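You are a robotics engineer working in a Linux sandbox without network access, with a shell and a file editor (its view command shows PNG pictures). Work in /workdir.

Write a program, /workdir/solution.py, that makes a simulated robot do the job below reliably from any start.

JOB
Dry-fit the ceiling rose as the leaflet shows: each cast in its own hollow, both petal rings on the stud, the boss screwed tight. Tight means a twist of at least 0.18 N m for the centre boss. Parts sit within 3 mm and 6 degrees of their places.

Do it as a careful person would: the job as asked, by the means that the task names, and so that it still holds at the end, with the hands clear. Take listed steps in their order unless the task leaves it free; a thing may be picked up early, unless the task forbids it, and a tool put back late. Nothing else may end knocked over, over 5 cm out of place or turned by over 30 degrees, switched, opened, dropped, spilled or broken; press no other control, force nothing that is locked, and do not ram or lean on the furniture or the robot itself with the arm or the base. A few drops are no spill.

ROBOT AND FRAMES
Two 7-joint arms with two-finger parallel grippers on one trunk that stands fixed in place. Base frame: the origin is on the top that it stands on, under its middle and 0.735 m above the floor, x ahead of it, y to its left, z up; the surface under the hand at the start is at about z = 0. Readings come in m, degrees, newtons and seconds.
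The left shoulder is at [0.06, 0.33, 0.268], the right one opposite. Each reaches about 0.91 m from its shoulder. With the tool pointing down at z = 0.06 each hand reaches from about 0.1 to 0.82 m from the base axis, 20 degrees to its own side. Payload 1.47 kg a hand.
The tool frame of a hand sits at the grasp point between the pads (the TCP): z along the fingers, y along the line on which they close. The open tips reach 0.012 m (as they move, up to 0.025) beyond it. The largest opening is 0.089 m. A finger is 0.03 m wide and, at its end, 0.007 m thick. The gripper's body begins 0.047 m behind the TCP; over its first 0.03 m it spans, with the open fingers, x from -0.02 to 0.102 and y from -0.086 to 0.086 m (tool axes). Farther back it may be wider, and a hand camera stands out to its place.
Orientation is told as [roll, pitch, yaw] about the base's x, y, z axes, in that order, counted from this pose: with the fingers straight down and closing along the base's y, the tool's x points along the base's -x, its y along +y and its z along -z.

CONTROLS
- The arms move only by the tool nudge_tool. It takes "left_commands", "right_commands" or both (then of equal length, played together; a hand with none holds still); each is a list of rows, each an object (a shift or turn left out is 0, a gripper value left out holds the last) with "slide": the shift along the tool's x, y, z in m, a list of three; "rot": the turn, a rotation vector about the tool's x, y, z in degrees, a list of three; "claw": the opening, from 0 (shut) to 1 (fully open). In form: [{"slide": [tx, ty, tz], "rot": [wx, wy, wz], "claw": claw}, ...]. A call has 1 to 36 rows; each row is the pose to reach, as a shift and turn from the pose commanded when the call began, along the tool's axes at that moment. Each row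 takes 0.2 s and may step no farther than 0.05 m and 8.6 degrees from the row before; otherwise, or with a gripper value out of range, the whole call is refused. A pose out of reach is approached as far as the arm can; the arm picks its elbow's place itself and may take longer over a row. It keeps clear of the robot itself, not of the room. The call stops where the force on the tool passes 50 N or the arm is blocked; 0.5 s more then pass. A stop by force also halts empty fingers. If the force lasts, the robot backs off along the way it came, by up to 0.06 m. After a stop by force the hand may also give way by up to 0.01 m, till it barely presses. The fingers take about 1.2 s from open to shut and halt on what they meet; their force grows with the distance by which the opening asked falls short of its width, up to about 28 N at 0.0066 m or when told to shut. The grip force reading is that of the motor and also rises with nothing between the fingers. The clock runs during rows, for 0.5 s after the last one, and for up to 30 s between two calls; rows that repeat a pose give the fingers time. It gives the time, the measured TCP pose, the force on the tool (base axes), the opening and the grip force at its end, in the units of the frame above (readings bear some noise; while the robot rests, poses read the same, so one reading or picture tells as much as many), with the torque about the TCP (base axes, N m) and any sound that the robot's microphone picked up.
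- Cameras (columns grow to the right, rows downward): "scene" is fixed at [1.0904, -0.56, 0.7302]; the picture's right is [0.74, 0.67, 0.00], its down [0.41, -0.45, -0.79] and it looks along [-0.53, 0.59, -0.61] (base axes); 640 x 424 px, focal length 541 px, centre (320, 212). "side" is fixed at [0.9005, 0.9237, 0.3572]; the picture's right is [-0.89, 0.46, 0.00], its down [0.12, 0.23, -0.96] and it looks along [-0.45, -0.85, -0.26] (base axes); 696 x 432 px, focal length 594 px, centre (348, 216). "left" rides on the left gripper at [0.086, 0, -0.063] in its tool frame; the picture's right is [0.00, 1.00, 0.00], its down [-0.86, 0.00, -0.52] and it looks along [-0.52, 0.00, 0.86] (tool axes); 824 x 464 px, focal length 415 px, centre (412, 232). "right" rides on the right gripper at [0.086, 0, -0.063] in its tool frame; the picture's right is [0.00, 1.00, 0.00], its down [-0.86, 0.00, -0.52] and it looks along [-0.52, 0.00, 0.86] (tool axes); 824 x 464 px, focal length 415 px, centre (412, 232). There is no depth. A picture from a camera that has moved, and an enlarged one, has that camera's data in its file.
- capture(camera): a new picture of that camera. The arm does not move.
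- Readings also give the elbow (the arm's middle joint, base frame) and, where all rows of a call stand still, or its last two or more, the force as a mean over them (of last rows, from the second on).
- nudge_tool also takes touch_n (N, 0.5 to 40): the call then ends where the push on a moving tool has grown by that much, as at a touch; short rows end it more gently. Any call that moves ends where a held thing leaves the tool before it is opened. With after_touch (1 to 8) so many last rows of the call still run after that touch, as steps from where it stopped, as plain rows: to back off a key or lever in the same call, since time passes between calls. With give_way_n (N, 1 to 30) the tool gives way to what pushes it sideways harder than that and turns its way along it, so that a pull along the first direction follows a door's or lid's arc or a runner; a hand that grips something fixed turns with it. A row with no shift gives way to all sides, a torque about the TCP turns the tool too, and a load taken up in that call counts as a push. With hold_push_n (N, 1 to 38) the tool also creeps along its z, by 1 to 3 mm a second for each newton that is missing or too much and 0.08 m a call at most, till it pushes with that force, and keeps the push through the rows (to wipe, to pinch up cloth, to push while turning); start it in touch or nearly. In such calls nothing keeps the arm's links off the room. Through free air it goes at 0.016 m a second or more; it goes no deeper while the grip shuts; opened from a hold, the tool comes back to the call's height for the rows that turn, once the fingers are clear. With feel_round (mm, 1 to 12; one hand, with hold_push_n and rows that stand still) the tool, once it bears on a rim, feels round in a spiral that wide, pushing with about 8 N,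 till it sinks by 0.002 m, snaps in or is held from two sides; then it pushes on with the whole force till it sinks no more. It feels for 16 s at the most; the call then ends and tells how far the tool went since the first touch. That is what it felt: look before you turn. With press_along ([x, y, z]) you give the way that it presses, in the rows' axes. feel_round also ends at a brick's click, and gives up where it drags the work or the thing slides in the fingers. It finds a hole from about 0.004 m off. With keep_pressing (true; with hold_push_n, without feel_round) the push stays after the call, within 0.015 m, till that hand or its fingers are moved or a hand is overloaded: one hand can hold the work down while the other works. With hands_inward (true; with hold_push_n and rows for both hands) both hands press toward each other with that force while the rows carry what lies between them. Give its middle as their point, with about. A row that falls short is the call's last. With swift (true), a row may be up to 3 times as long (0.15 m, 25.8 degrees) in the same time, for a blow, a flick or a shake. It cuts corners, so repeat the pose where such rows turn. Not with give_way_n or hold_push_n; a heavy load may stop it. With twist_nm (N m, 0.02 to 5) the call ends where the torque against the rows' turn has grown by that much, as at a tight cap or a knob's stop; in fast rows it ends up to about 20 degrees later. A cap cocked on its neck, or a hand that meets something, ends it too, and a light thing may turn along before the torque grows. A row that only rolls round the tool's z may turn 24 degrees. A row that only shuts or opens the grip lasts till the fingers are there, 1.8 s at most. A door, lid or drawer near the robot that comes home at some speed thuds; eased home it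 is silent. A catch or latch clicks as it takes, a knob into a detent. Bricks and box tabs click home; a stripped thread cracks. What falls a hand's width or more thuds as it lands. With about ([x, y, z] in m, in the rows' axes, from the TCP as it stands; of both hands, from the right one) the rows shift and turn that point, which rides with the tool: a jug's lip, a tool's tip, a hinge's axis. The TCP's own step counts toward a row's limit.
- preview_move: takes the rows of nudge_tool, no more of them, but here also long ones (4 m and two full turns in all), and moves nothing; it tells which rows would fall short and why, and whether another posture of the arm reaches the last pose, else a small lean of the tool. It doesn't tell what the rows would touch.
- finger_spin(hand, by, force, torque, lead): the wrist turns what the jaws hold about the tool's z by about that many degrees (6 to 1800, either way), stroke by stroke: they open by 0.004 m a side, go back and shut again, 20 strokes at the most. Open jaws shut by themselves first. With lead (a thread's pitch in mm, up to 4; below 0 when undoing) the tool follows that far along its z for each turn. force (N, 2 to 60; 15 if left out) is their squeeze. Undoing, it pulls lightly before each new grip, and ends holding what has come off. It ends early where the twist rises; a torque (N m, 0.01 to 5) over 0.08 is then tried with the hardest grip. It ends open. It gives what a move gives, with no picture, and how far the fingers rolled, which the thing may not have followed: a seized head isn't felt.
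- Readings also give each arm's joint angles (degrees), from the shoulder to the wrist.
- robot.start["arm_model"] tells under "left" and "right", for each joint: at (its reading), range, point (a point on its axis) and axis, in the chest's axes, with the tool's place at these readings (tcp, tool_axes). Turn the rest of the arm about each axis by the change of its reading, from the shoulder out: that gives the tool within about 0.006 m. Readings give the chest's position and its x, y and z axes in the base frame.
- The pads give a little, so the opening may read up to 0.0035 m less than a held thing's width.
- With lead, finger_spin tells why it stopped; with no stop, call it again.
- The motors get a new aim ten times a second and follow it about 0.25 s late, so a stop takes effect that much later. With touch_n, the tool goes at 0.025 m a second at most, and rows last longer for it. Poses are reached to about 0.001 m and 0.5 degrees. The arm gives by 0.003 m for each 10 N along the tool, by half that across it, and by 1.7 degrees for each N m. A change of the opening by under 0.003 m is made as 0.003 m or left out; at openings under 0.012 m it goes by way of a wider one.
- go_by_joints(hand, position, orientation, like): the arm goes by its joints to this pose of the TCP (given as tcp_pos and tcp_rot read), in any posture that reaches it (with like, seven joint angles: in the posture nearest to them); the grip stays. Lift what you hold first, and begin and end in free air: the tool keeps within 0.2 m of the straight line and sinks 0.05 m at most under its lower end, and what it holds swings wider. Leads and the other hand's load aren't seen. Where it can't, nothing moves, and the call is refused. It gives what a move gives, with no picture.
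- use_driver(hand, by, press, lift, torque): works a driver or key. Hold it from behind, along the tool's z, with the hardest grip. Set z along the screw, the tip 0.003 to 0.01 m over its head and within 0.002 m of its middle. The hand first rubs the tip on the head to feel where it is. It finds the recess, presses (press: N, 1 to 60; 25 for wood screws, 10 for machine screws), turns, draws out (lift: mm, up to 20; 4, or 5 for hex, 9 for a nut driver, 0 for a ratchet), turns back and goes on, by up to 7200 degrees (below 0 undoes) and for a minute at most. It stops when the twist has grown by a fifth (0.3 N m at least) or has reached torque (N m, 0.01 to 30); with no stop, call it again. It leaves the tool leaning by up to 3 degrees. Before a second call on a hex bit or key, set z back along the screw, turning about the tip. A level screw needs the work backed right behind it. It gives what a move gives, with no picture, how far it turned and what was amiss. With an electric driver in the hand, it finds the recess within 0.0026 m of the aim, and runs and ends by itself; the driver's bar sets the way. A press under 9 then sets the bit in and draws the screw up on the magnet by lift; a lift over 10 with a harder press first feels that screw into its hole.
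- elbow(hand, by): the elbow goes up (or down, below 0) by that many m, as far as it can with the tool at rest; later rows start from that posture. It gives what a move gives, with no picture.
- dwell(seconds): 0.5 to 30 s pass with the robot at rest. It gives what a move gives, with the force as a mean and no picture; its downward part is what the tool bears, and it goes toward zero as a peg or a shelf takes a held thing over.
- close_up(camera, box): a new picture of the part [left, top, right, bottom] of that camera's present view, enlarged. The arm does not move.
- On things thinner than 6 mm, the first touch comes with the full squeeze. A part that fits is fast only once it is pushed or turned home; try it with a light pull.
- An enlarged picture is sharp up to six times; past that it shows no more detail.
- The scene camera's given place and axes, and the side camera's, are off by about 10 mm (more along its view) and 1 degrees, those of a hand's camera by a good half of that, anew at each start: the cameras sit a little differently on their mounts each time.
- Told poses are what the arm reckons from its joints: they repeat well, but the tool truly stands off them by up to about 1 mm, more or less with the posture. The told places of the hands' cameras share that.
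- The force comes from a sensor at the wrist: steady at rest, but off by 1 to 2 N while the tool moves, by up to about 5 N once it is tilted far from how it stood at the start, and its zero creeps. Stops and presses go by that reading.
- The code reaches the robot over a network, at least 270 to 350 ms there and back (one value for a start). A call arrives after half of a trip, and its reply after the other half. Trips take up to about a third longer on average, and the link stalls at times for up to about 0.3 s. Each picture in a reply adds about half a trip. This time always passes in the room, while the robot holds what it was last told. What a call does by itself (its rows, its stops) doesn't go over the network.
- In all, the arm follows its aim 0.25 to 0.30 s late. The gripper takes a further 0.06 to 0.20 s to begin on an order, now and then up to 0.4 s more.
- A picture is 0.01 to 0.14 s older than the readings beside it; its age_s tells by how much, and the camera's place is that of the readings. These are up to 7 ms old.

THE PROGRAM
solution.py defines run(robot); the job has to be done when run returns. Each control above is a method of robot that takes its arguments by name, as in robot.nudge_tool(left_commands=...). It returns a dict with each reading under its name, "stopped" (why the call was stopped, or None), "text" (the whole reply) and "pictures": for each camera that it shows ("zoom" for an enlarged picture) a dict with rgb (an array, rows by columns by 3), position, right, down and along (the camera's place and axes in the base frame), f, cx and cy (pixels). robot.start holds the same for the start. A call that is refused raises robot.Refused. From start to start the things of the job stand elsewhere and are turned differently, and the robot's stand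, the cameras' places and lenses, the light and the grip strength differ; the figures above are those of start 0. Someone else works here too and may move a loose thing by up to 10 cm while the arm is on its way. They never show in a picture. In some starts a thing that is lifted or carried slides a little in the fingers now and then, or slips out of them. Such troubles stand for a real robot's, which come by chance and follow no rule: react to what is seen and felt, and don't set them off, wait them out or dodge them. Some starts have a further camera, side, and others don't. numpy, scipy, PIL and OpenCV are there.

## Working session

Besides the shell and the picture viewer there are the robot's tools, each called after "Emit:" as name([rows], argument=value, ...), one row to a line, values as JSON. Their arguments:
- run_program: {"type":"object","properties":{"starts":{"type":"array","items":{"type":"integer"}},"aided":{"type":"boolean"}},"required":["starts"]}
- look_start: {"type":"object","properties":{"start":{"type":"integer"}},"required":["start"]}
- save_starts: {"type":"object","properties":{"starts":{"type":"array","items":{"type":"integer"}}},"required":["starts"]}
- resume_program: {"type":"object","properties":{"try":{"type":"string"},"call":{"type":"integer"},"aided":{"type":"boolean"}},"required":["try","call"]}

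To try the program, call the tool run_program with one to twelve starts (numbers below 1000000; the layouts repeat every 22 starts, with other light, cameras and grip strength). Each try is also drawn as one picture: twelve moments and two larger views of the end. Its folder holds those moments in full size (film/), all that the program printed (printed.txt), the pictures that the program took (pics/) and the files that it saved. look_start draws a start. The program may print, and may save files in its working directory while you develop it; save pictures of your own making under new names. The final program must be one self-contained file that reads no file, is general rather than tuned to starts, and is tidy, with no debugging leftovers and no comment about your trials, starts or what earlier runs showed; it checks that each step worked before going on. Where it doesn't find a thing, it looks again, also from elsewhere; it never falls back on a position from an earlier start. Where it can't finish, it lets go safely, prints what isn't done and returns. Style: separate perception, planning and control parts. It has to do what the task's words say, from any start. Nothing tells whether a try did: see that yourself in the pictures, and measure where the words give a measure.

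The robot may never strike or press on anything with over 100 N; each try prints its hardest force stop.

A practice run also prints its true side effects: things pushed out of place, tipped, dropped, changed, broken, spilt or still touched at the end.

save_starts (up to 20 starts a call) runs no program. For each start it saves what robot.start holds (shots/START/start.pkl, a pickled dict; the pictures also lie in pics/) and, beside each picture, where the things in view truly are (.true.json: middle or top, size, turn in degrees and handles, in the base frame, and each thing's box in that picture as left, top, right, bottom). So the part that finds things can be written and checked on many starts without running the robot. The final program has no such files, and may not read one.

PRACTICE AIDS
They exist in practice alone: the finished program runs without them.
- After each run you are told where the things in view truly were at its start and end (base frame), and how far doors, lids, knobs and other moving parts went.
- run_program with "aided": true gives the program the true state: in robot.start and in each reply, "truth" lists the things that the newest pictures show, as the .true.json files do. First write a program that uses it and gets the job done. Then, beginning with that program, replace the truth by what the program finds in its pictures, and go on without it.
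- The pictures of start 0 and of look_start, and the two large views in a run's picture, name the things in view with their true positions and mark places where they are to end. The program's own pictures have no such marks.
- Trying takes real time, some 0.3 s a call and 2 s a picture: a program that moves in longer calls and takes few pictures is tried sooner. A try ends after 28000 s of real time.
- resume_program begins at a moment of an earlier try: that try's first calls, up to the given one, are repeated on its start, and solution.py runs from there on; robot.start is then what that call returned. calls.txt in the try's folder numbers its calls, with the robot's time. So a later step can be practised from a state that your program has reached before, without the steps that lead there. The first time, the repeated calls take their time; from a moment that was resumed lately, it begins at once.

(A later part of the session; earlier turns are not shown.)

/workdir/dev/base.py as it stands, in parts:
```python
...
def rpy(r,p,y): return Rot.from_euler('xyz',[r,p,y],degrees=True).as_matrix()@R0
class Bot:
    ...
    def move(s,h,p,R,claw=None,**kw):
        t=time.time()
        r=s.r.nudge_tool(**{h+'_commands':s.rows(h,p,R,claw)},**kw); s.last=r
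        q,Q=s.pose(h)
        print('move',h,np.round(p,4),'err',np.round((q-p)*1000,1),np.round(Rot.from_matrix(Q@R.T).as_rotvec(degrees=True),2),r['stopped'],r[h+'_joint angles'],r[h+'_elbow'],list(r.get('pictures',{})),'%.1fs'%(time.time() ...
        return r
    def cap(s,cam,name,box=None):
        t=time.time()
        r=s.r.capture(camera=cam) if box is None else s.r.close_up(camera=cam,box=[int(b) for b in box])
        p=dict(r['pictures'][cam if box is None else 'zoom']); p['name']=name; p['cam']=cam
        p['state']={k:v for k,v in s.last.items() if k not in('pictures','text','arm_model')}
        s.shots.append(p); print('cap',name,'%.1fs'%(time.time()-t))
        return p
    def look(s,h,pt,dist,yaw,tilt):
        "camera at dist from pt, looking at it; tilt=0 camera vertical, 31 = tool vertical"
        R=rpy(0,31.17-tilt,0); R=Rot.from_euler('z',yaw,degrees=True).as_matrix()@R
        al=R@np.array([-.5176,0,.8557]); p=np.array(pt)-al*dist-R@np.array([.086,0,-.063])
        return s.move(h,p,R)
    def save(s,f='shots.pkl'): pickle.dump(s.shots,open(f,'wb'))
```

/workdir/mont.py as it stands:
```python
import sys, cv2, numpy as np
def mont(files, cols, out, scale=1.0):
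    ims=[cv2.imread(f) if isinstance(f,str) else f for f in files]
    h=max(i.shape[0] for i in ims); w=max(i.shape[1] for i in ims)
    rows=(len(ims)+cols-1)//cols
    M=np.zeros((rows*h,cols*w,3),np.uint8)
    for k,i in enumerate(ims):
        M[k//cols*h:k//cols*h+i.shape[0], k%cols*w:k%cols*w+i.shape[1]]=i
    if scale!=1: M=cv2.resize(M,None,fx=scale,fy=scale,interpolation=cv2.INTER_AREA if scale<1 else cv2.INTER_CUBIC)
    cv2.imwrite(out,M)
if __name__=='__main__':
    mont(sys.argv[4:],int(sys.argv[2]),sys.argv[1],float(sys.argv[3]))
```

Emit:
run_program(starts=[0], aided=true)

```text
start 0: the program ran to its end; ended at 23 s after 21 calls; force stops 0; side effects: none; picture: runs/004_start0/film.png
truly, at the start (base frame, m): broad leaf cast middle [0.6, 0.265, 0.019], turned -177.0 degrees; slim leaf cast middle [0.6, 0.402, 0.019], turned 177.0 degrees; flower cast middle [0.687, -0.177, 0.016], turned 166.0 degrees; beaded border cast middle [0.615, -0.234, 0.019], turned -178.0 degrees; broad leaf cast middle [0.6, 0.34, 0.019], turned 176.0 degrees; slim leaf cast middle [0.301, 0.421, 0.01], turned 97.0 degrees; flower cast middle [0.426, -0.334, 0.019], turned -93.0 degrees; beaded border cast middle [0.547, -0.235, 0.019], turned 179.0 degrees; broad leaf cast middle [0.49, 0.265, 0.019], turned 178.0 degrees; slim leaf cast middle [0.5, 0.402, 0.019], turned -176.0 degrees; flower cast middle [0.352, -0.322, 0.019], turned 99.0 degrees; beaded border cast middle [0.489, -0.33, 0.019], turned 175.0 degrees; broad leaf cast middle [0.49, 0.34, 0.019], turned -175.0 degrees; slim leaf cast middle [0.666, 0.266, 0.019], turned -102.0 degrees; flower cast middle [0.43, -0.394, 0.019], turned -76.0 degrees; beaded border cast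 middle [0.386, -0.166, 0.019], turned -100.0 degrees
truly, at the end (base frame, m): broad leaf cast middle [0.6, 0.265, 0.019], turned -177.0 degrees; slim leaf cast middle [0.6, 0.402, 0.019], turned 177.0 degrees; flower cast middle [0.687, -0.177, 0.016], turned 166.0 degrees; beaded border cast middle [0.615, -0.234, 0.019], turned -178.0 degrees; broad leaf cast middle [0.6, 0.34, 0.019], turned 176.0 degrees; slim leaf cast middle [0.301, 0.421, 0.01], turned 97.0 degrees; flower cast middle [0.426, -0.334, 0.019], turned -93.0 degrees; beaded border cast middle [0.547, -0.235, 0.019], turned 179.0 degrees; broad leaf cast middle [0.49, 0.265, 0.019], turned 178.0 degrees; slim leaf cast middle [0.5, 0.402, 0.019], turned -176.0 degrees; flower cast middle [0.352, -0.322, 0.019], turned 99.0 degrees; beaded border cast middle [0.489, -0.33, 0.019], turned 175.0 degrees; broad leaf cast middle [0.49, 0.34, 0.019], turned -175.0 degrees; slim leaf cast middle [0.666, 0.266, 0.019], turned -102.0 degrees; flower cast middle [0.43, -0.394, 0.019], turned -76.0 degrees; beaded border cast middle [0.386, -0.166, 0.019], turned -100.0 degrees
cast', 'centre': [0.49, 0.34, 0.019], 'size': [0.074, 0.042, 0.021], 'yaw': -175.0, 'tilt': 0, 'foot_top_z': [0.009, 0.03]}, {'name': 'slim leaf cast', 'centre': [0.666, 0.266, 0.019], 'size': [0.052, 0.021, 0.021], 'yaw': -102.0, 'tilt': 0, 'foot_top_z': [0.009, 0.03]}, {'name': 'flower cast', 'centre': [0.43, -0.394, 0.019], 'size': [0.03, 0.03, 0.019], 'yaw': -76.0, 'tilt': 0, 'foot_top_z': [0.009, 0.028]}, {'name': 'beaded border cast', 'centre': [0.386, -0.166, 0.019], 'size': [0.036, 0.153, 0.02], 'yaw': -100.0, 'tilt': 0, 'foot_top_z': [0.009, 0.029]}], 'pictures': {}}
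move right [0.4999 0.05   0.2887] err [-0.4 -0.3  0.5] [-0.   -0.17 -0.2 ] None [33.8, 43.7, 3.3, 43.0, 10.8, 110.1, -141.1] [0.258, -0.1938, 0.4441] [] 0.6s
cap plate0 0.8s
move right [0.4851 0.0301 0.2873] err [-0.1 -0.3  0.1] [-0.23  0.23  0.3 ] None [23.0, 37.7, 32.3, 56.9, -17.8, 106.4, -175.5] [0.2457, -0.2209, 0.4728] [] 0.8s
cap plate1 0.9s
move right [0.505  0.0296 0.2583] err [-14.7   2.7  19.9] [  0.34  -0.18 -26.27] stopped in row 4 (right hand): the arm was blocked (upper arm on something outside); the commanded pose is now the measured one [7.1, 60.4, 89.8, 57.1, -63.3, 121.2, -175.6] [0.3061, -0.2462, 0.4131] [] 0.6s
cap plate2 0.6s
move right [ 0.505  -0.0321  0.2126] err [-15.6  61.3  61.7] [-17.85   3.85 -23.51] stopped in row 2 (right hand): the arm was blocked (upper arm on something outside); the commanded pose is now the measured one [3.5, 62.6, 94.8, 62.2, -65.9, 120.5, -175.6] [0.3138, -0.262, 0.407] [] 0.6s
cap plate3 0.7s
move right [0.5265 0.0285 0.2275] err [-37.7   1.7  49.6] [ -2.96  -0.48 -67.51] stopped in row 2 (right hand): the arm was blocked (upper arm on something outside); the commanded pose is now the measured one [3.9, 64.6, 98.6, 62.0, -69.4, 122.6, -175.9] [0.317, -0.2599, 0.4009] [] 0.6s
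cap plate4 0.9s
move right [0.5211 0.0661 0.1312] err [-28.  -32.  129.3] [ 4.95 -3.74 19.34] stopped in row 3 (right hand): the arm was blocked (upper arm on something outside); the commanded pose is now the measured one [5.2, 65.3, 96.1, 60.7, -69.1, 121.6, -173.6] [0.318, -0.254, 0.3952] [] 0.6s
cap plate5 0.7s
move right [0.4762 0.0788 0.2557] err [-0.1 -0.3 -0.3] [ 0.02  0.3  -0.06] None [-10.2, 65.0, 96.9, 79.9, -56.1, 95.0, -60.2] [0.3279, -0.325, 0.3981] [] 1.7s
cap plate6 0.8s
move right [0.505  0.0981 0.224 ] err [0.1 0.3 0.9] [ 0.13 -0.2   0.18] None [-6.8, 59.9, 86.5, 80.5, -58.1, 85.7, -17.0] [0.319, -0.3081, 0.412] [] 0.8s
cap plate7 0.6s
taken
```

```bash
cd /workdir; cut -c1-900 runs/004_start0/printed.txt | head -40; cat runs/004_start0/calls.txt | head -30
```

```text
/workdir/runs/004_start0 2 ['Refused', 'start']
move left [0.4 0.5 0.3] err [0.  0.4 0.4] [ 0.  -0.1  0.1] None [-63.8, -23.0, 31.2, 124.1, 12.1, 76.2, 142.4] [0.0518, 0.2521, 0.5551] [] 0.4s
time: 1.2
left_tcp_pos: [0.4, 0.5004, 0.3004]
left_tcp_rot: [0.0, -0.1, 0.1]
left_force: [-0.1, 0.1, -0.1]
left_wrist_torque: [-0.02, -0.02, 0.01]
left_opening: 0.0887
left_grip_force: 0.1
left_joint angles: [-63.8, -23.0, 31.2, 124.1, 12.1, 76.2, 142.4]
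left_elbow: [0.0518, 0.2521, 0.5551]
right_tcp_pos: [0.3885, 0.0504, 0.3565]
right_tcp_rot: [0.0, 0.0, 0.1]
right_force: [0.0, 0.0, -0.1]
right_wrist_torque: [0.0, 0.0, 0.0]
right_opening: 0.0887
right_grip_force: 0.2
right_joint angles: [45.0, 5.2, 4.5, 89.6, -0.4, 85.2, -130.5]
right_elbow: [0.1129, -0.2709, 0.555]
left joints allow a turn about the tool's z of: [330.0, -80.0]
chest position: [-0.0001, -0.0002, 0.2678]
chest axes: [[1.0, 0.0, 0.0], [0.0, 1.0, 0.0], [0.0, 0.0, 1.0]]
['stopped', 'text', 'time', 'left_tcp_pos', 'left_tcp_rot', 'left_force', 'left_wrist_torque', 'left_opening', 'left_grip_force', 'left_joint angles', 'left_elbow', 'right_tcp_pos', 'right_tcp_rot', 'right_force', 'right_wrist_torque', 'right_opening', 'right_grip_force', 'right_joint angles', 'right_elbow', "left joints allow a turn about the tool's z of", 'chest position', 'chest axes', 'truth', 'pictures']
{'stopped': None, 'text': 'left hand would fall short: row 2 (row 2: the arm is stretched; short by 0.296 m and 0.0 degrees; no clear posture reaches the last pose from here)', 'left hand would fall short': 'row 2 (row 2: the arm is stretched; short by 0.296 m and 0.0 degrees; no clear posture reaches the last pose from here)', 'truth': [{'name': 'broad leaf cast', 'centre': [0.6, 0.265, 0.019], 'size': [0.074, 0.042, 0.021], 'yaw': -177.0, 'tilt': 0, 'foot_top_z': [0.009, 0.03]}, {'name': 'slim leaf cast', 'centre': [0.6, 0.402, 0.019], 'size': [0.052, 0.021, 0.021], 'yaw': 177.0, 'tilt': 0, 'foot_top_z': [0.009, 0.03]}, {'name': 'flower cast', 'centre': [0.687, -0.177, 0.016], 'size': [0.03, 0.03, 0.019], 'yaw': 166.0, 'tilt': 35, 'foot_top_z': [-0.002, 0.034]}, {'name': 'beaded border cast', 'centre': [0.615, -0.234, 0.019], 'size': [0.036, 0.153, 0.02], 'yaw': -178.0, 'tilt': 0, 'foo
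{'stopped': None, 'text': 'every row is in reach', 'every row is in reach': '', 'truth': [{'name': 'broad leaf cast', 'centre': [0.6, 0.265, 0.019], 'size': [0.074, 0.042, 0.021], 'yaw': -177.0, 'tilt': 0, 'foot_top_z': [0.009, 0.03]}, {'name': 'slim leaf cast', 'centre': [0.6, 0.402, 0.019], 'size': [0.052, 0.021, 0.021], 'yaw': 177.0, 'tilt': 0, 'foot_top_z': [0.009, 0.03]}, {'name': 'flower cast', 'centre': [0.687, -0.177, 0.016], 'size': [0.03, 0.03, 0.019], 'yaw': 166.0, 'tilt': 35, 'foot_top_z': [-0.002, 0.034]}, {'name': 'beaded border cast', 'centre': [0.615, -0.234, 0.019], 'size': [0.036, 0.153, 0.02], 'yaw': -178.0, 'tilt': 0, 'foot_top_z': [0.009, 0.029]}, {'name': 'broad leaf cast', 'centre': [0.6, 0.34, 0.019], 'size': [0.074, 0.042, 0.021], 'yaw': 176.0, 'tilt': 0, 'foot_top_z': [0.009, 0.03]}, {'name': 'slim leaf cast', 'centre': [0.301, 0.421, 0.01], 'size': [0.052, 0.02
{'stopped': None, 'text': "left hand would fall short: row 2 (row 2: the arm would meet the robot's body; short by 0.0 m and 78.0 degrees; another posture of the arm reaches the last pose)", 'left hand would fall short': "row 2 (row 2: the arm would meet the robot's body; short by 0.0 m and 78.0 degrees; another posture of the arm reaches the last pose)", 'truth': [{'name': 'broad leaf cast', 'centre': [0.6, 0.265, 0.019], 'size': [0.074, 0.042, 0.021], 'yaw': -177.0, 'tilt': 0, 'foot_top_z': [0.009, 0.03]}, {'name': 'slim leaf cast', 'centre': [0.6, 0.402, 0.019], 'size': [0.052, 0.021, 0.021], 'yaw': 177.0, 'tilt': 0, 'foot_top_z': [0.009, 0.03]}, {'name': 'flower cast', 'centre': [0.687, -0.177, 0.016], 'size': [0.03, 0.03, 0.019], 'yaw': 166.0, 'tilt': 35, 'foot_top_z': [-0.002, 0.034]}, {'name': 'beaded border cast', 'centre': [0.615, -0.234, 0.019], 'size': [0.036, 0.153, 0.02], 'y
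move right [0.4999 0.05   0.2887] err [-0.4 -0.3  0.5] [-0.   -0.17 -0.2 ] None [33.8, 43.7, 3.3, 43.0, 10.8, 110.1, -141.1] [0.258, -0.1938, 0.4441] [] 0.6s
cap plate0 0.8s
move right [0.4851 0.0301 0.2873] err [-0.1 -0.3  0.1] [-0.23  0.23  0.3 ] None [23.0, 37.7, 32.3, 56.9, -17.8, 106.4, -175.5] [0.2457, -0.2209, 0.4728] [] 0.8s
cap plate1 0.9s
move right [0.505  0.0296 0.2583] err [-14.7   2.7  19.9] [  0.34  -0.18 -26.27] stopped in row 4 (right hand): the arm was blocked (upper arm on something outside); the commanded pose is now the measured one [7.1, 60.4, 89.8, 57.1, -63.3, 121.2, -175.6] [0.3061, -0.2462, 0.4131] [] 0.6s
cap plate2 0.6s
move right [ 0.505  -0.0321  0.2126] err [-15.6  61.3  61.7] [-17.85   3.85 -23.51] stopped in row 2 (right hand): the arm was blocked (upper arm on something outside); the commanded pose is now the measured one [3.5, 62.6, 94.8, 62.2, -65.9, 120.5, -175.6] [0.3138, -0.262, 0.407] [] 0.6s
cap plate3 0.7s
move right [0.5265 0.0285 0.2275] err [-37.7   1.7  49.6] [ -2.96  -0.48 -67.51] stopped in row 2 (right hand): the arm was blocked (upper arm on something outside); the commanded pose is now the measured one [3.9, 64.6, 98.6, 62.0, -69.4, 122.6, -175.9] [0.317, -0.2599, 0.4009] [] 0.6s
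cap plate4 0.9s
move right [0.5211 0.0661 0.1312] err [-28.  -32.  129.3] [ 4.95 -3.74 19.34] stopped in row 3 (right hand): the arm was blocked (upper arm on something outside); the commanded pose is now the measured one [5.2, 65.3, 96.1, 60.7, -69.1, 121.6, -173.6] [0.318, -0.254, 0.3952] [] 0.6s
cap plate5 0.7s
move right [0.4762 0.0788 0.2557] err [-0.1 -0.3 -0.3] [ 0.02  0.3  -0.06] None [-10.2, 65.0, 96.9, 79.9, -56.1, 95.0, -60.2] [0.3279, -0.325, 0.3981] [] 1.7s
cap plate6 0.8s
1 1.2 s nudge_tool
2 1.5 s preview_move
3 1.8 s preview_move
4 2.1 s preview_move
5 4.2 s nudge_tool
6 4.5 s capture
7 7.1 s nudge_tool
8 7.5 s capture
9 9.3 s nudge_tool
10 9.7 s capture
11 11.0 s nudge_tool
12 11.3 s capture
13 12.7 s nudge_tool
14 13.0 s capture
15 14.4 s nudge_tool
16 14.8 s capture
17 19.0 s nudge_tool
18 19.4 s capture
19 22.0 s nudge_tool
20 22.3 s capture
21 22.8 s capture
```

View /workdir/runs/004_start0/film.png

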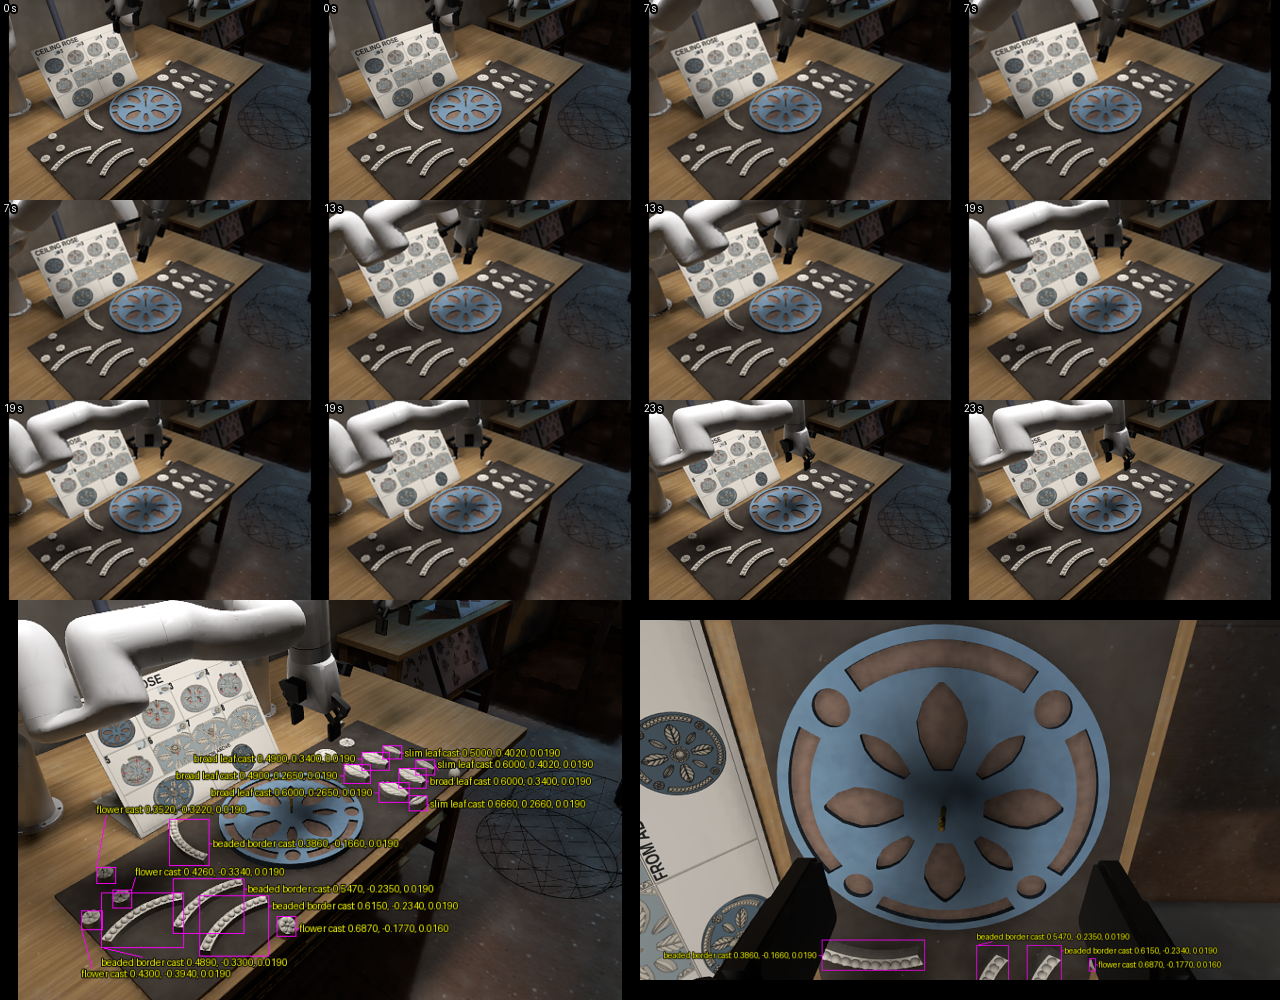

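```bash
cd /workdir; cat > dev/geo.py <<'E'
import numpy as np,pickle
def ray(p,u,v):
    d=p['along']+p['right']*(u-p['cx'])/p['f']+p['down']*(v-p['cy'])/p['f']; return d/np.linalg.norm(d)
def tri(obs):
    A=np.zeros((3,3));b=np.zeros(3)
    for p,u,v in obs:
        d=ray(p,u,v);M=np.eye(3)-np.outer(d,d);A+=M;b+=M@p['position']
    return np.linalg.solve(A,b)
def onz(p,u,v,z):
    d=ray(p,u,v); return p['position']+d*(z-p['position'][2])/d[2]
def proj(p,X):
    P=np.asarray(X)-p['position']; d=P@p['along']
    return np.stack([p['f']*(P@p['right'])/d+p['cx'],p['f']*(P@p['down'])/d+p['cy']],-1)
def start(s): return pickle.load(open(f'/workdir/shots/{s}/start.pkl','rb'))
E
python3 - <<'E'
import sys; sys.path.insert(0,'dev')
from geo import *
np.set_printoptions(precision=4,suppress=True)
d=start(0);S,D=d['pictures']['scene'],d['pictures']['side']
C=[]
for a,b in [((47,106),(411,94)),((216,50),(549,108)),((274,176),(473,270)),((121,252),(369,215))]:
    C.append(tri([(S,*a),(D,*b)]));print(C[-1])
print([np.linalg.norm(C[i]-C[i-1]) for i in range(4)])
# arm model: back to zero pose
from scipy.spatial.transform import Rotation as Rot
for s in (0,1,6):
  for h in ('left','right'):
    m=start(s)['arm_model'][h]
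    P=np.array(m['point']);A=np.array(m['axis']);A/=np.linalg.norm(A,axis=1)[:,None];t=np.array(m['tcp']);X=np.array(m['tool_axes'])
    for i in range(7):
        R=Rot.from_rotvec(-A[i]*np.radians(m['at'][i])).as_matrix()
        P[i+1:]=(P[i+1:]-P[i])@R.T+P[i];A[i+1:]=A[i+1:]@R.T;t=R@(t-P[i])+P[i];X=X@R.T
    print(s,h,P.tolist().__repr__()[:0]);print(np.c_[P,A]);print(t,X.round(3).tolist())
  if s==1: break
E
```

```text
[ 0.1328 -0.2278  0.278 ]
[0.1179 0.1718 0.2715]
[0.2745 0.1816 0.0013]
[ 0.2474 -0.2202  0.0005]
[np.float64(0.3003760366033185), np.float64(0.39985218006341106), np.float64(0.31249207907569215), np.float64(0.4027152839096487)]
0 left 
[[ 0.06    0.33    0.      0.      0.     -1.    ]
 [ 0.06    0.33    0.      0.0001  1.      0.    ]
 [ 0.06    0.33    0.293   0.      0.     -1.    ]
 [ 0.1125  0.33    0.293  -0.      1.     -0.    ]
 [ 0.035   0.33    0.6356  0.0001 -0.0001 -1.    ]
 [ 0.035   0.33    0.6356 -0.0001  1.     -0.    ]
 [-0.041   0.33    0.7325  0.     -0.     -1.    ]]
[-0.041   0.33    0.8823] [[-1.0, -0.0, -0.0], [0.0, -1.0, 0.0], [-0.0, 0.0, 1.0]]
0 right 
[[ 0.06   -0.33    0.      0.      0.      1.    ]
 [ 0.06   -0.33    0.     -0.      1.      0.    ]
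 [ 0.06   -0.3299  0.293   0.0001  0.      1.    ]
 [ 0.1125 -0.33    0.293  -0.      1.     -0.    ]
 [ 0.035  -0.33    0.6356  0.      0.0001  1.    ]
 [ 0.035  -0.33    0.6356 -0.0001  1.     -0.0001]
 [-0.0409 -0.33    0.7326  0.0002  0.0001  1.    ]]
[-0.041  -0.3301  0.8824] [[-1.0, -0.0, 0.0], [0.0, -1.0, 0.0], [0.0, 0.0, 1.0]]
1 left 
[[ 0.06    0.33    0.      0.      0.     -1.    ]
 [ 0.06    0.33    0.     -0.0001  1.      0.    ]
 [ 0.0601  0.33    0.293  -0.     -0.     -1.    ]
 [ 0.1125  0.33    0.293  -0.0001  1.      0.    ]
 [ 0.035   0.3299  0.6356 -0.      0.0001 -1.    ]
 [ 0.035   0.3299  0.6356 -0.0001  1.      0.    ]
 [-0.041   0.33    0.7326 -0.0001  0.0001 -1.    ]]
[-0.041   0.33    0.8823] [[-1.0, -0.0, 0.0], [0.0, -1.0, -0.0], [0.0, -0.0, 1.0]]
1 right 
[[ 0.06   -0.33    0.      0.      0.      1.    ]
 [ 0.06   -0.33    0.     -0.      1.      0.    ]
 [ 0.06   -0.33    0.293  -0.0001  0.      1.    ]
 [ 0.1124 -0.33    0.293   0.      1.      0.    ]
 [ 0.0348 -0.33    0.6356 -0.0001 -0.      1.    ]
 [ 0.0348 -0.33    0.6356  0.0002  1.      0.    ]
 [-0.0411 -0.3299  0.7326 -0.0001 -0.0001  1.    ]]
[-0.0411 -0.3299  0.8824] [[-1.0, 0.0, -0.0], [-0.0, -1.0, -0.0], [-0.0, -0.0, 1.0]]
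```

```bash
cd /workdir; cat dev/base.py > solution.py; cat >> solution.py <<'E'
def zoomat(b,h,name,pt,half):
    p=b.cap(h,name)
    P=np.array(pt)-p['position']; d=P@p['along']; u=p['f']*(P@p['right'])/d+p['cx']; v=p['f']*(P@p['down'])/d+p['cy']
    r=half*p['f']/d
    b.cap(h,name+'z',[max(0,u-r*1.776),max(0,v-r),min(824,u+r*1.776),min(464,v+r)])
def run(robot):
    b=Bot(robot)
    b.move('right',[0.40,-0.3,0.3],rpy(0,0,-60))
    c=[0.505,0.05,0.024]
    for k,(d,yaw,tilt) in enumerate([(0.33,0,10),(0.33,-45,5),(0.3,-70,20),(0.3,0,35),(0.3,45,20),(0.3,90,20),(0.3,135,31),(0.3,170,40),(0.2,90,10),(0.2,0,10)]):
        b.look('left',c,d,yaw,tilt)
        p=b.cap('left','plateL%d'%k)
    for nm,pt,hf in [('broad',[.49,.265,.022],.045),('slim',[.5,.402,.022],.035),('ring1',[.378,.28,.018],.04),('ring2',[.378,.365,.018],.03)]:
        for k,(yaw,tilt) in enumerate([(0,0),(0,45),(80,45)]):
            b.look('left',pt,0.18,yaw,tilt); zoomat(b,'left',nm+str(k),pt,hf)
    for k,(yaw,tilt) in enumerate([(0,20),(0,50),(50,50)]):
        pt=[.683,.43,.025]
        b.look('left',pt,0.2,yaw,tilt); zoomat(b,'left','boss'+str(k),pt,0.04)
    b.move('left',[0.40,0.45,0.3],rpy(0,0,0))
    for nm,pt,hf in [('flower',[.426,-.334,.022],.025),('border',[.547,-.235,.022],.055)]:
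        for k,(yaw,tilt) in enumerate([(0,0),(0,45),(-80,45)]):
            b.look('right',pt,0.18,yaw,tilt); zoomat(b,'right',nm+str(k),pt,hf)
    b.save()
E
```

```text
(no output)
```

Emit:
run_program(starts=[0])

```text
start 0: the program ran to its end; ended at 108 s after 85 calls; force stops 0; side effects: none; picture: runs/005_start0/film.png
truly, at the start (base frame, m): broad leaf cast middle [0.6, 0.265, 0.019], turned -177.0 degrees; slim leaf cast middle [0.6, 0.402, 0.019], turned 177.0 degrees; flower cast middle [0.687, -0.177, 0.016], turned 166.0 degrees; beaded border cast middle [0.615, -0.234, 0.019], turned -178.0 degrees; broad leaf cast middle [0.6, 0.34, 0.019], turned 176.0 degrees; slim leaf cast middle [0.301, 0.421, 0.01], turned 97.0 degrees; flower cast middle [0.426, -0.334, 0.019], turned -93.0 degrees; beaded border cast middle [0.547, -0.235, 0.019], turned 179.0 degrees; broad leaf cast middle [0.49, 0.265, 0.019], turned 178.0 degrees; slim leaf cast middle [0.5, 0.402, 0.019], turned -176.0 degrees; flower cast middle [0.352, -0.322, 0.019], turned 99.0 degrees; beaded border cast middle [0.489, -0.33, 0.019], turned 175.0 degrees; broad leaf cast middle [0.49, 0.34, 0.019], turned -175.0 degrees; slim leaf cast middle [0.666, 0.266, 0.019], turned -102.0 degrees; flower cast middle [0.43, -0.394, 0.019], turned -76.0 degrees; beaded border cast middle [0.386, -0.166, 0.019], turned -100.0 degrees
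truly, at the end (base frame, m): broad leaf cast middle [0.6, 0.265, 0.019], turned -177.0 degrees; slim leaf cast middle [0.6, 0.402, 0.019], turned 177.0 degrees; flower cast middle [0.688, -0.177, 0.016], turned 166.0 degrees; beaded border cast middle [0.615, -0.234, 0.019], turned -178.0 degrees; broad leaf cast middle [0.6, 0.34, 0.019], turned 176.0 degrees; slim leaf cast middle [0.301, 0.421, 0.01], turned 97.0 degrees; flower cast middle [0.426, -0.334, 0.019], turned -93.0 degrees; beaded border cast middle [0.547, -0.235, 0.019], turned 179.0 degrees; broad leaf cast middle [0.49, 0.265, 0.019], turned 178.0 degrees; slim leaf cast middle [0.5, 0.402, 0.019], turned -176.0 degrees; flower cast middle [0.352, -0.322, 0.019], turned 99.0 degrees; beaded border cast middle [0.489, -0.33, 0.019], turned 175.0 degrees; broad leaf cast middle [0.49, 0.34, 0.019], turned -175.0 degrees; slim leaf cast middle [0.666, 0.266, 0.019], turned -102.0 degrees; flower cast middle [0.43, -0.394, 0.019], turned -76.0 degrees; beaded border cast middle [0.403, -0.169, 0.019], turned -104.0 degrees
5, 82.1, 151.8] [0.2, 0.195, 0.4929] [] 1.0s
cap ring20 1.1s
cap ring20z 0.8s
move left [0.3493 0.365  0.1047] err [-0.5  0.   0.4] [-0.    0.13  0.1 ] None [-47.8, -45.6, 50.6, 169.8, 56.6, 42.3, 133.8] [-0.035, 0.1651, 0.4969] [] 0.8s
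cap ring21 0.9s
cap ring21z 0.8s
move left [0.373  0.3367 0.1047] err [-13.   15.6   0.4] [ -0.11   0.07 -44.9 ] None [-53.7, -53.6, 65.4, 165.9, 58.6, 46.8, 175.4] [-0.033, 0.1221, 0.4591] [] 0.9s
cap ring22 1.2s
cap ring22z 0.8s
move left [0.6868 0.43   0.1345] err [-0.4  0.3 -0.7] [ 0.2   0.23 -0.34] None [-163.2, -61.3, 124.5, 55.2, 41.6, 92.4, 153.7] [0.3319, 0.2932, 0.3829] [] 1.1s
cap boss0 1.0s
cap boss0z 0.9s
move left [0.6315 0.43   0.1217] err [ 0.1 -1.1 -0.1] [-0.09 -0.17  0.07] None [-133.6, -35.5, 117.7, 115.1, 57.4, 39.8, 131.0] [0.2249, 0.224, 0.492] [] 0.9s
cap boss1 0.7s
cap boss1z 0.9s
move left [0.6499 0.3906 0.1217] err [-6.5 11.1 -1. ] [-0.65  0.09 -8.03] stopped in row 8 (left hand): the arm was blocked (upper arm on something outside); the commanded pose is now the measured one [-118.6, -73.5, 91.7, 107.8, 76.2, 65.2, 176.3] [0.241, 0.1079, 0.35] [] 1.0s
cap boss2 1.4s
cap boss2z 0.8s
move left [0.4  0.45 0.3 ] err [ 0.   0.9 -0.1] [ 0.3 -0.  -0.2] None [-99.7, -53.3, 53.5, 124.4, 40.1, 92.9, 121.7] [0.138, 0.124, 0.468] [] 1.1s
move right [ 0.467  -0.334   0.1036] err [ 0.5 -0.3  0.2] [-0.17 -0.07 -0.1 ] None [-17.5, 23.5, 19.1, 108.3, -6.6, 80.8, -174.8] [0.2201, -0.362, 0.517] [] 0.9s
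cap flower0 1.2s
cap flower0z 0.7s
move right [ 0.3973 -0.334   0.1087] err [0.  0.1 0.2] [ 0.19 -0.07 -0.05] None [-135.4, 32.2, 126.8, 162.4, -47.8, 32.4, -147.2] [-0.0032, -0.4509, 0.533] [] 0.9s
cap flower1 0.9s
cap flower1z 0.7s
move right [ 0.421  -0.3057  0.1087] err [-0.2  0.3 -0.3] [ 0.05 -0.09  0.22] None [-136.3, 10.5, 146.2, 148.3, -28.8, 44.1, -68.4] [0.0731, -0.3581, 0.5638] [] 1.1s
cap flower2 1.1s
cap flower2z 0.8s
move right [ 0.588  -0.235   0.1036] err [ 0.  -1.1 -0.8] [-0.    0.23  0.1 ] None [-167.0, -48.7, 171.8, 65.7, 9.2, 97.3, -175.6] [0.31, -0.2799, 0.422] [] 1.2s
cap border0 0.8s
cap border0z 0.9s
move right [ 0.5183 -0.235   0.1087] err [-1.   1.  -0.2] [ 0.    0.13 -0.2 ] None [-136.8, -3.6, 149.4, 139.8, -3.1, 23.7, -164.2] [0.1251, -0.306, 0.5581] [] 1.1s
cap border1 0.9s
cap border1z 0.8s
move right [ 0.542  -0.2067  0.1087] err [ 1.4 -0.3  0.3] [-0.   -0.39  0.2 ] None [-123.7, -19.6, 140.8, 118.7, -2.1, 47.6, -80.0] [0.1629, -0.235, 0.5298] [] 1.1s
cap border2 1.1s
cap border2z 0.8s
```

```bash
cd /workdir; grep move runs/005_start0/printed.txt | cut -c1-260 | head -22; python3 - <<'E'
import pickle,cv2
from mont import mont
S=pickle.load(open('runs/005_start0/shots.pkl','rb'))
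D={p['name']:p['rgb'][:,:,::-1].copy() for p in S}
mont([D[k] for k in D if k.endswith('z')],3,'view/a.png',0.72)
E
```

```text
move right [ 0.4 -0.3  0.3] err [-0.9 -0.7  0.8] [0.09 0.05 0.1 ] None [21.7, -27.9, -13.5, 130.5, -6.3, 76.8, -109.0] [-0.0208, -0.3751, 0.551] [] 1.2s
move left [0.5051 0.05   0.2592] err [ 0.3 -0.2 -0.4] [ 0.19 -0.17  0.03] None [-110.3, -68.4, 77.7, 68.4, 71.6, 129.6, 175.3] [0.2009, 0.0959, 0.3861] [] 1.3s
move left [0.5196 0.0354 0.2583] err [-0.2 -0.5  0.4] [-0.17  0.21  0.03] None [-119.6, -69.0, 83.5, 42.2, 63.2, 131.7, 141.4] [0.2391, 0.1197, 0.3791] [] 0.9s
move left [0.4946 0.0786 0.2275] err [ 11.7 -16.2  18.7] [ 4.08  3.4  10.23] stopped in row 4 (left hand): the arm was blocked (upper arm on something outside); the commanded pose is now the measured one [-97.7, -69.7, 77.8, 78.2, 57.3, 114.1, 114.6] [0.1471, 
move left [0.4229 0.05   0.2126] err [ 0.4 -0.3  0.6] [-0.1  -0.07  0.09] None [-71.6, -86.7, 63.6, 117.1, 75.1, 107.8, 167.9] [0.0131, 0.0391, 0.308] [] 1.2s
move left [0.4835 0.0285 0.2275] err [-46.8  16.6  -8.6] [  4.27 -11.48 -34.63] stopped in row 3 (left hand): the arm was blocked (upper arm on something outside); the commanded pose is now the measured one [-85.6, -99.3, 53.3, 111.6, 87.2, 126.7, 175.6] [0.08
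move left [0.505  0.0196 0.2275] err [-68.3  25.5  -8.6] [  8.92  -9.59 -79.45] None [-85.6, -99.3, 53.4, 111.5, 87.2, 126.7, 175.5] [0.0801, 0.033, 0.252] [] 0.6s
move left [0.5536 0.0014 0.2179] err [-116.9   43.7    1. ] [   0.58   -2.12 -124.9 ] None [-85.6, -99.3, 53.4, 111.5, 87.2, 126.7, 175.5] [0.0801, 0.033, 0.252] [] 0.6s
move left [0.6017 0.0329 0.2048] err [-165.    12.2   14.1] [ -11.38   -2.13 -159.66] None [-85.6, -99.3, 53.4, 111.5, 87.2, 126.7, 175.5] [0.0801, 0.033, 0.252] [] 0.6s
move left [0.505  0.0727 0.1312] err [-68.3 -27.6  87.7] [ 17.23 -16.53 -78.58] None [-85.6, -99.3, 53.4, 111.5, 87.2, 126.7, 175.5] [0.0801, 0.033, 0.252] [] 0.8s
move left [0.5277 0.05   0.1312] err [-19.6  -7.   21. ] [-0.06 -4.77  0.83] stopped in row 5 (left hand): the arm was blocked (upper arm on something outside); the commanded pose is now the measured one [-104.6, -91.6, 66.7, 85.4, 91.0, 129.3, 170.5] [0.181, 
move left [0.531  0.265  0.1036] err [ -9.4 -96.3  24.8] [-0.47 -6.87 -0.27] stopped in row 6 (left hand): the arm was blocked (upper arm on something outside); the commanded pose is now the measured one [-115.9, -93.4, 69.6, 87.1, 83.2, 132.4, 151.9] [0.2319,
move left [0.4613 0.265  0.1087] err [12.2  5.   4.5] [-0.19  2.53 -0.14] stopped in row 7 (left hand): the arm was blocked (upper arm on something outside); the commanded pose is now the measured one [-85.6, -96.2, 75.0, 140.3, 90.6, 96.5, 135.4] [0.0881, 0.0
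move left [0.485  0.2367 0.1087] err [-3.3 28.6  4.8] [ -1.16   0.91 -48.07] stopped in row 6 (right hand): the arm was blocked (upper arm on something outside); the commanded pose is now the measured one [-83.6, -96.1, 76.4, 136.8, 86.0, 91.5, 171.7] [0.0781,
move left [0.541  0.402  0.1036] err [-0.3  0.5 -0.2] [-0.   -0.07 -0.1 ] None [-139.6, -80.4, 89.5, 80.9, 58.8, 114.9, 134.0] [0.3138, 0.183, 0.317] [] 1.9s
move left [0.4713 0.402  0.1087] err [0.7 0.  0.5] [ 0.    0.13 -0.2 ] None [-101.5, -83.2, 78.3, 142.3, 89.0, 85.9, 114.8] [0.1679, 0.0559, 0.313] [] 1.1s
move left [0.495  0.3737 0.1087] err [-8.4  8.8  1.1] [ -0.25  -0.21 -31.57] stopped in row 9 (left hand): the arm was blocked (upper arm on something outside); the commanded pose is now the measured one [-97.8, -93.1, 78.4, 137.3, 85.5, 86.5, 173.2] [0.1511, 
move left [0.419  0.28   0.0996] err [ 0.1  0.5 -0.5] [-0.09 -0.27  0.15] None [-105.3, -77.4, 86.6, 114.1, 56.7, 111.4, 136.9] [0.1861, 0.0691, 0.335] [] 2.6s
move left [0.3493 0.28   0.1047] err [-0.8  0.5  0. ] [ 0.29 -0.07  0.07] None [-29.5, -45.8, 53.2, 169.9, 53.2, 39.3, 156.0] [-0.0831, 0.201, 0.495] [] 1.8s
move left [0.373  0.2517 0.1047] err [-17.8  21.6  -0.2] [  0.19   0.11 -60.65] None [-38.0, -53.1, 65.2, 166.1, 58.1, 46.0, 175.3] [-0.0851, 0.1559, 0.4621] [] 1.0s
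move left [0.419  0.365  0.0996] err [-0.3 -0.3 -0.6] [-0.17 -0.17  0.  ] None [-121.4, -36.3, 110.2, 119.0, 25.5, 82.1, 151.8] [0.2, 0.195, 0.4929] [] 1.0s
move left [0.3493 0.365  0.1047] err [-0.5  0.   0.4] [-0.    0.13  0.1 ] None [-47.8, -45.6, 50.6, 169.8, 56.6, 42.3, 133.8] [-0.035, 0.1651, 0.4969] [] 0.8s
```

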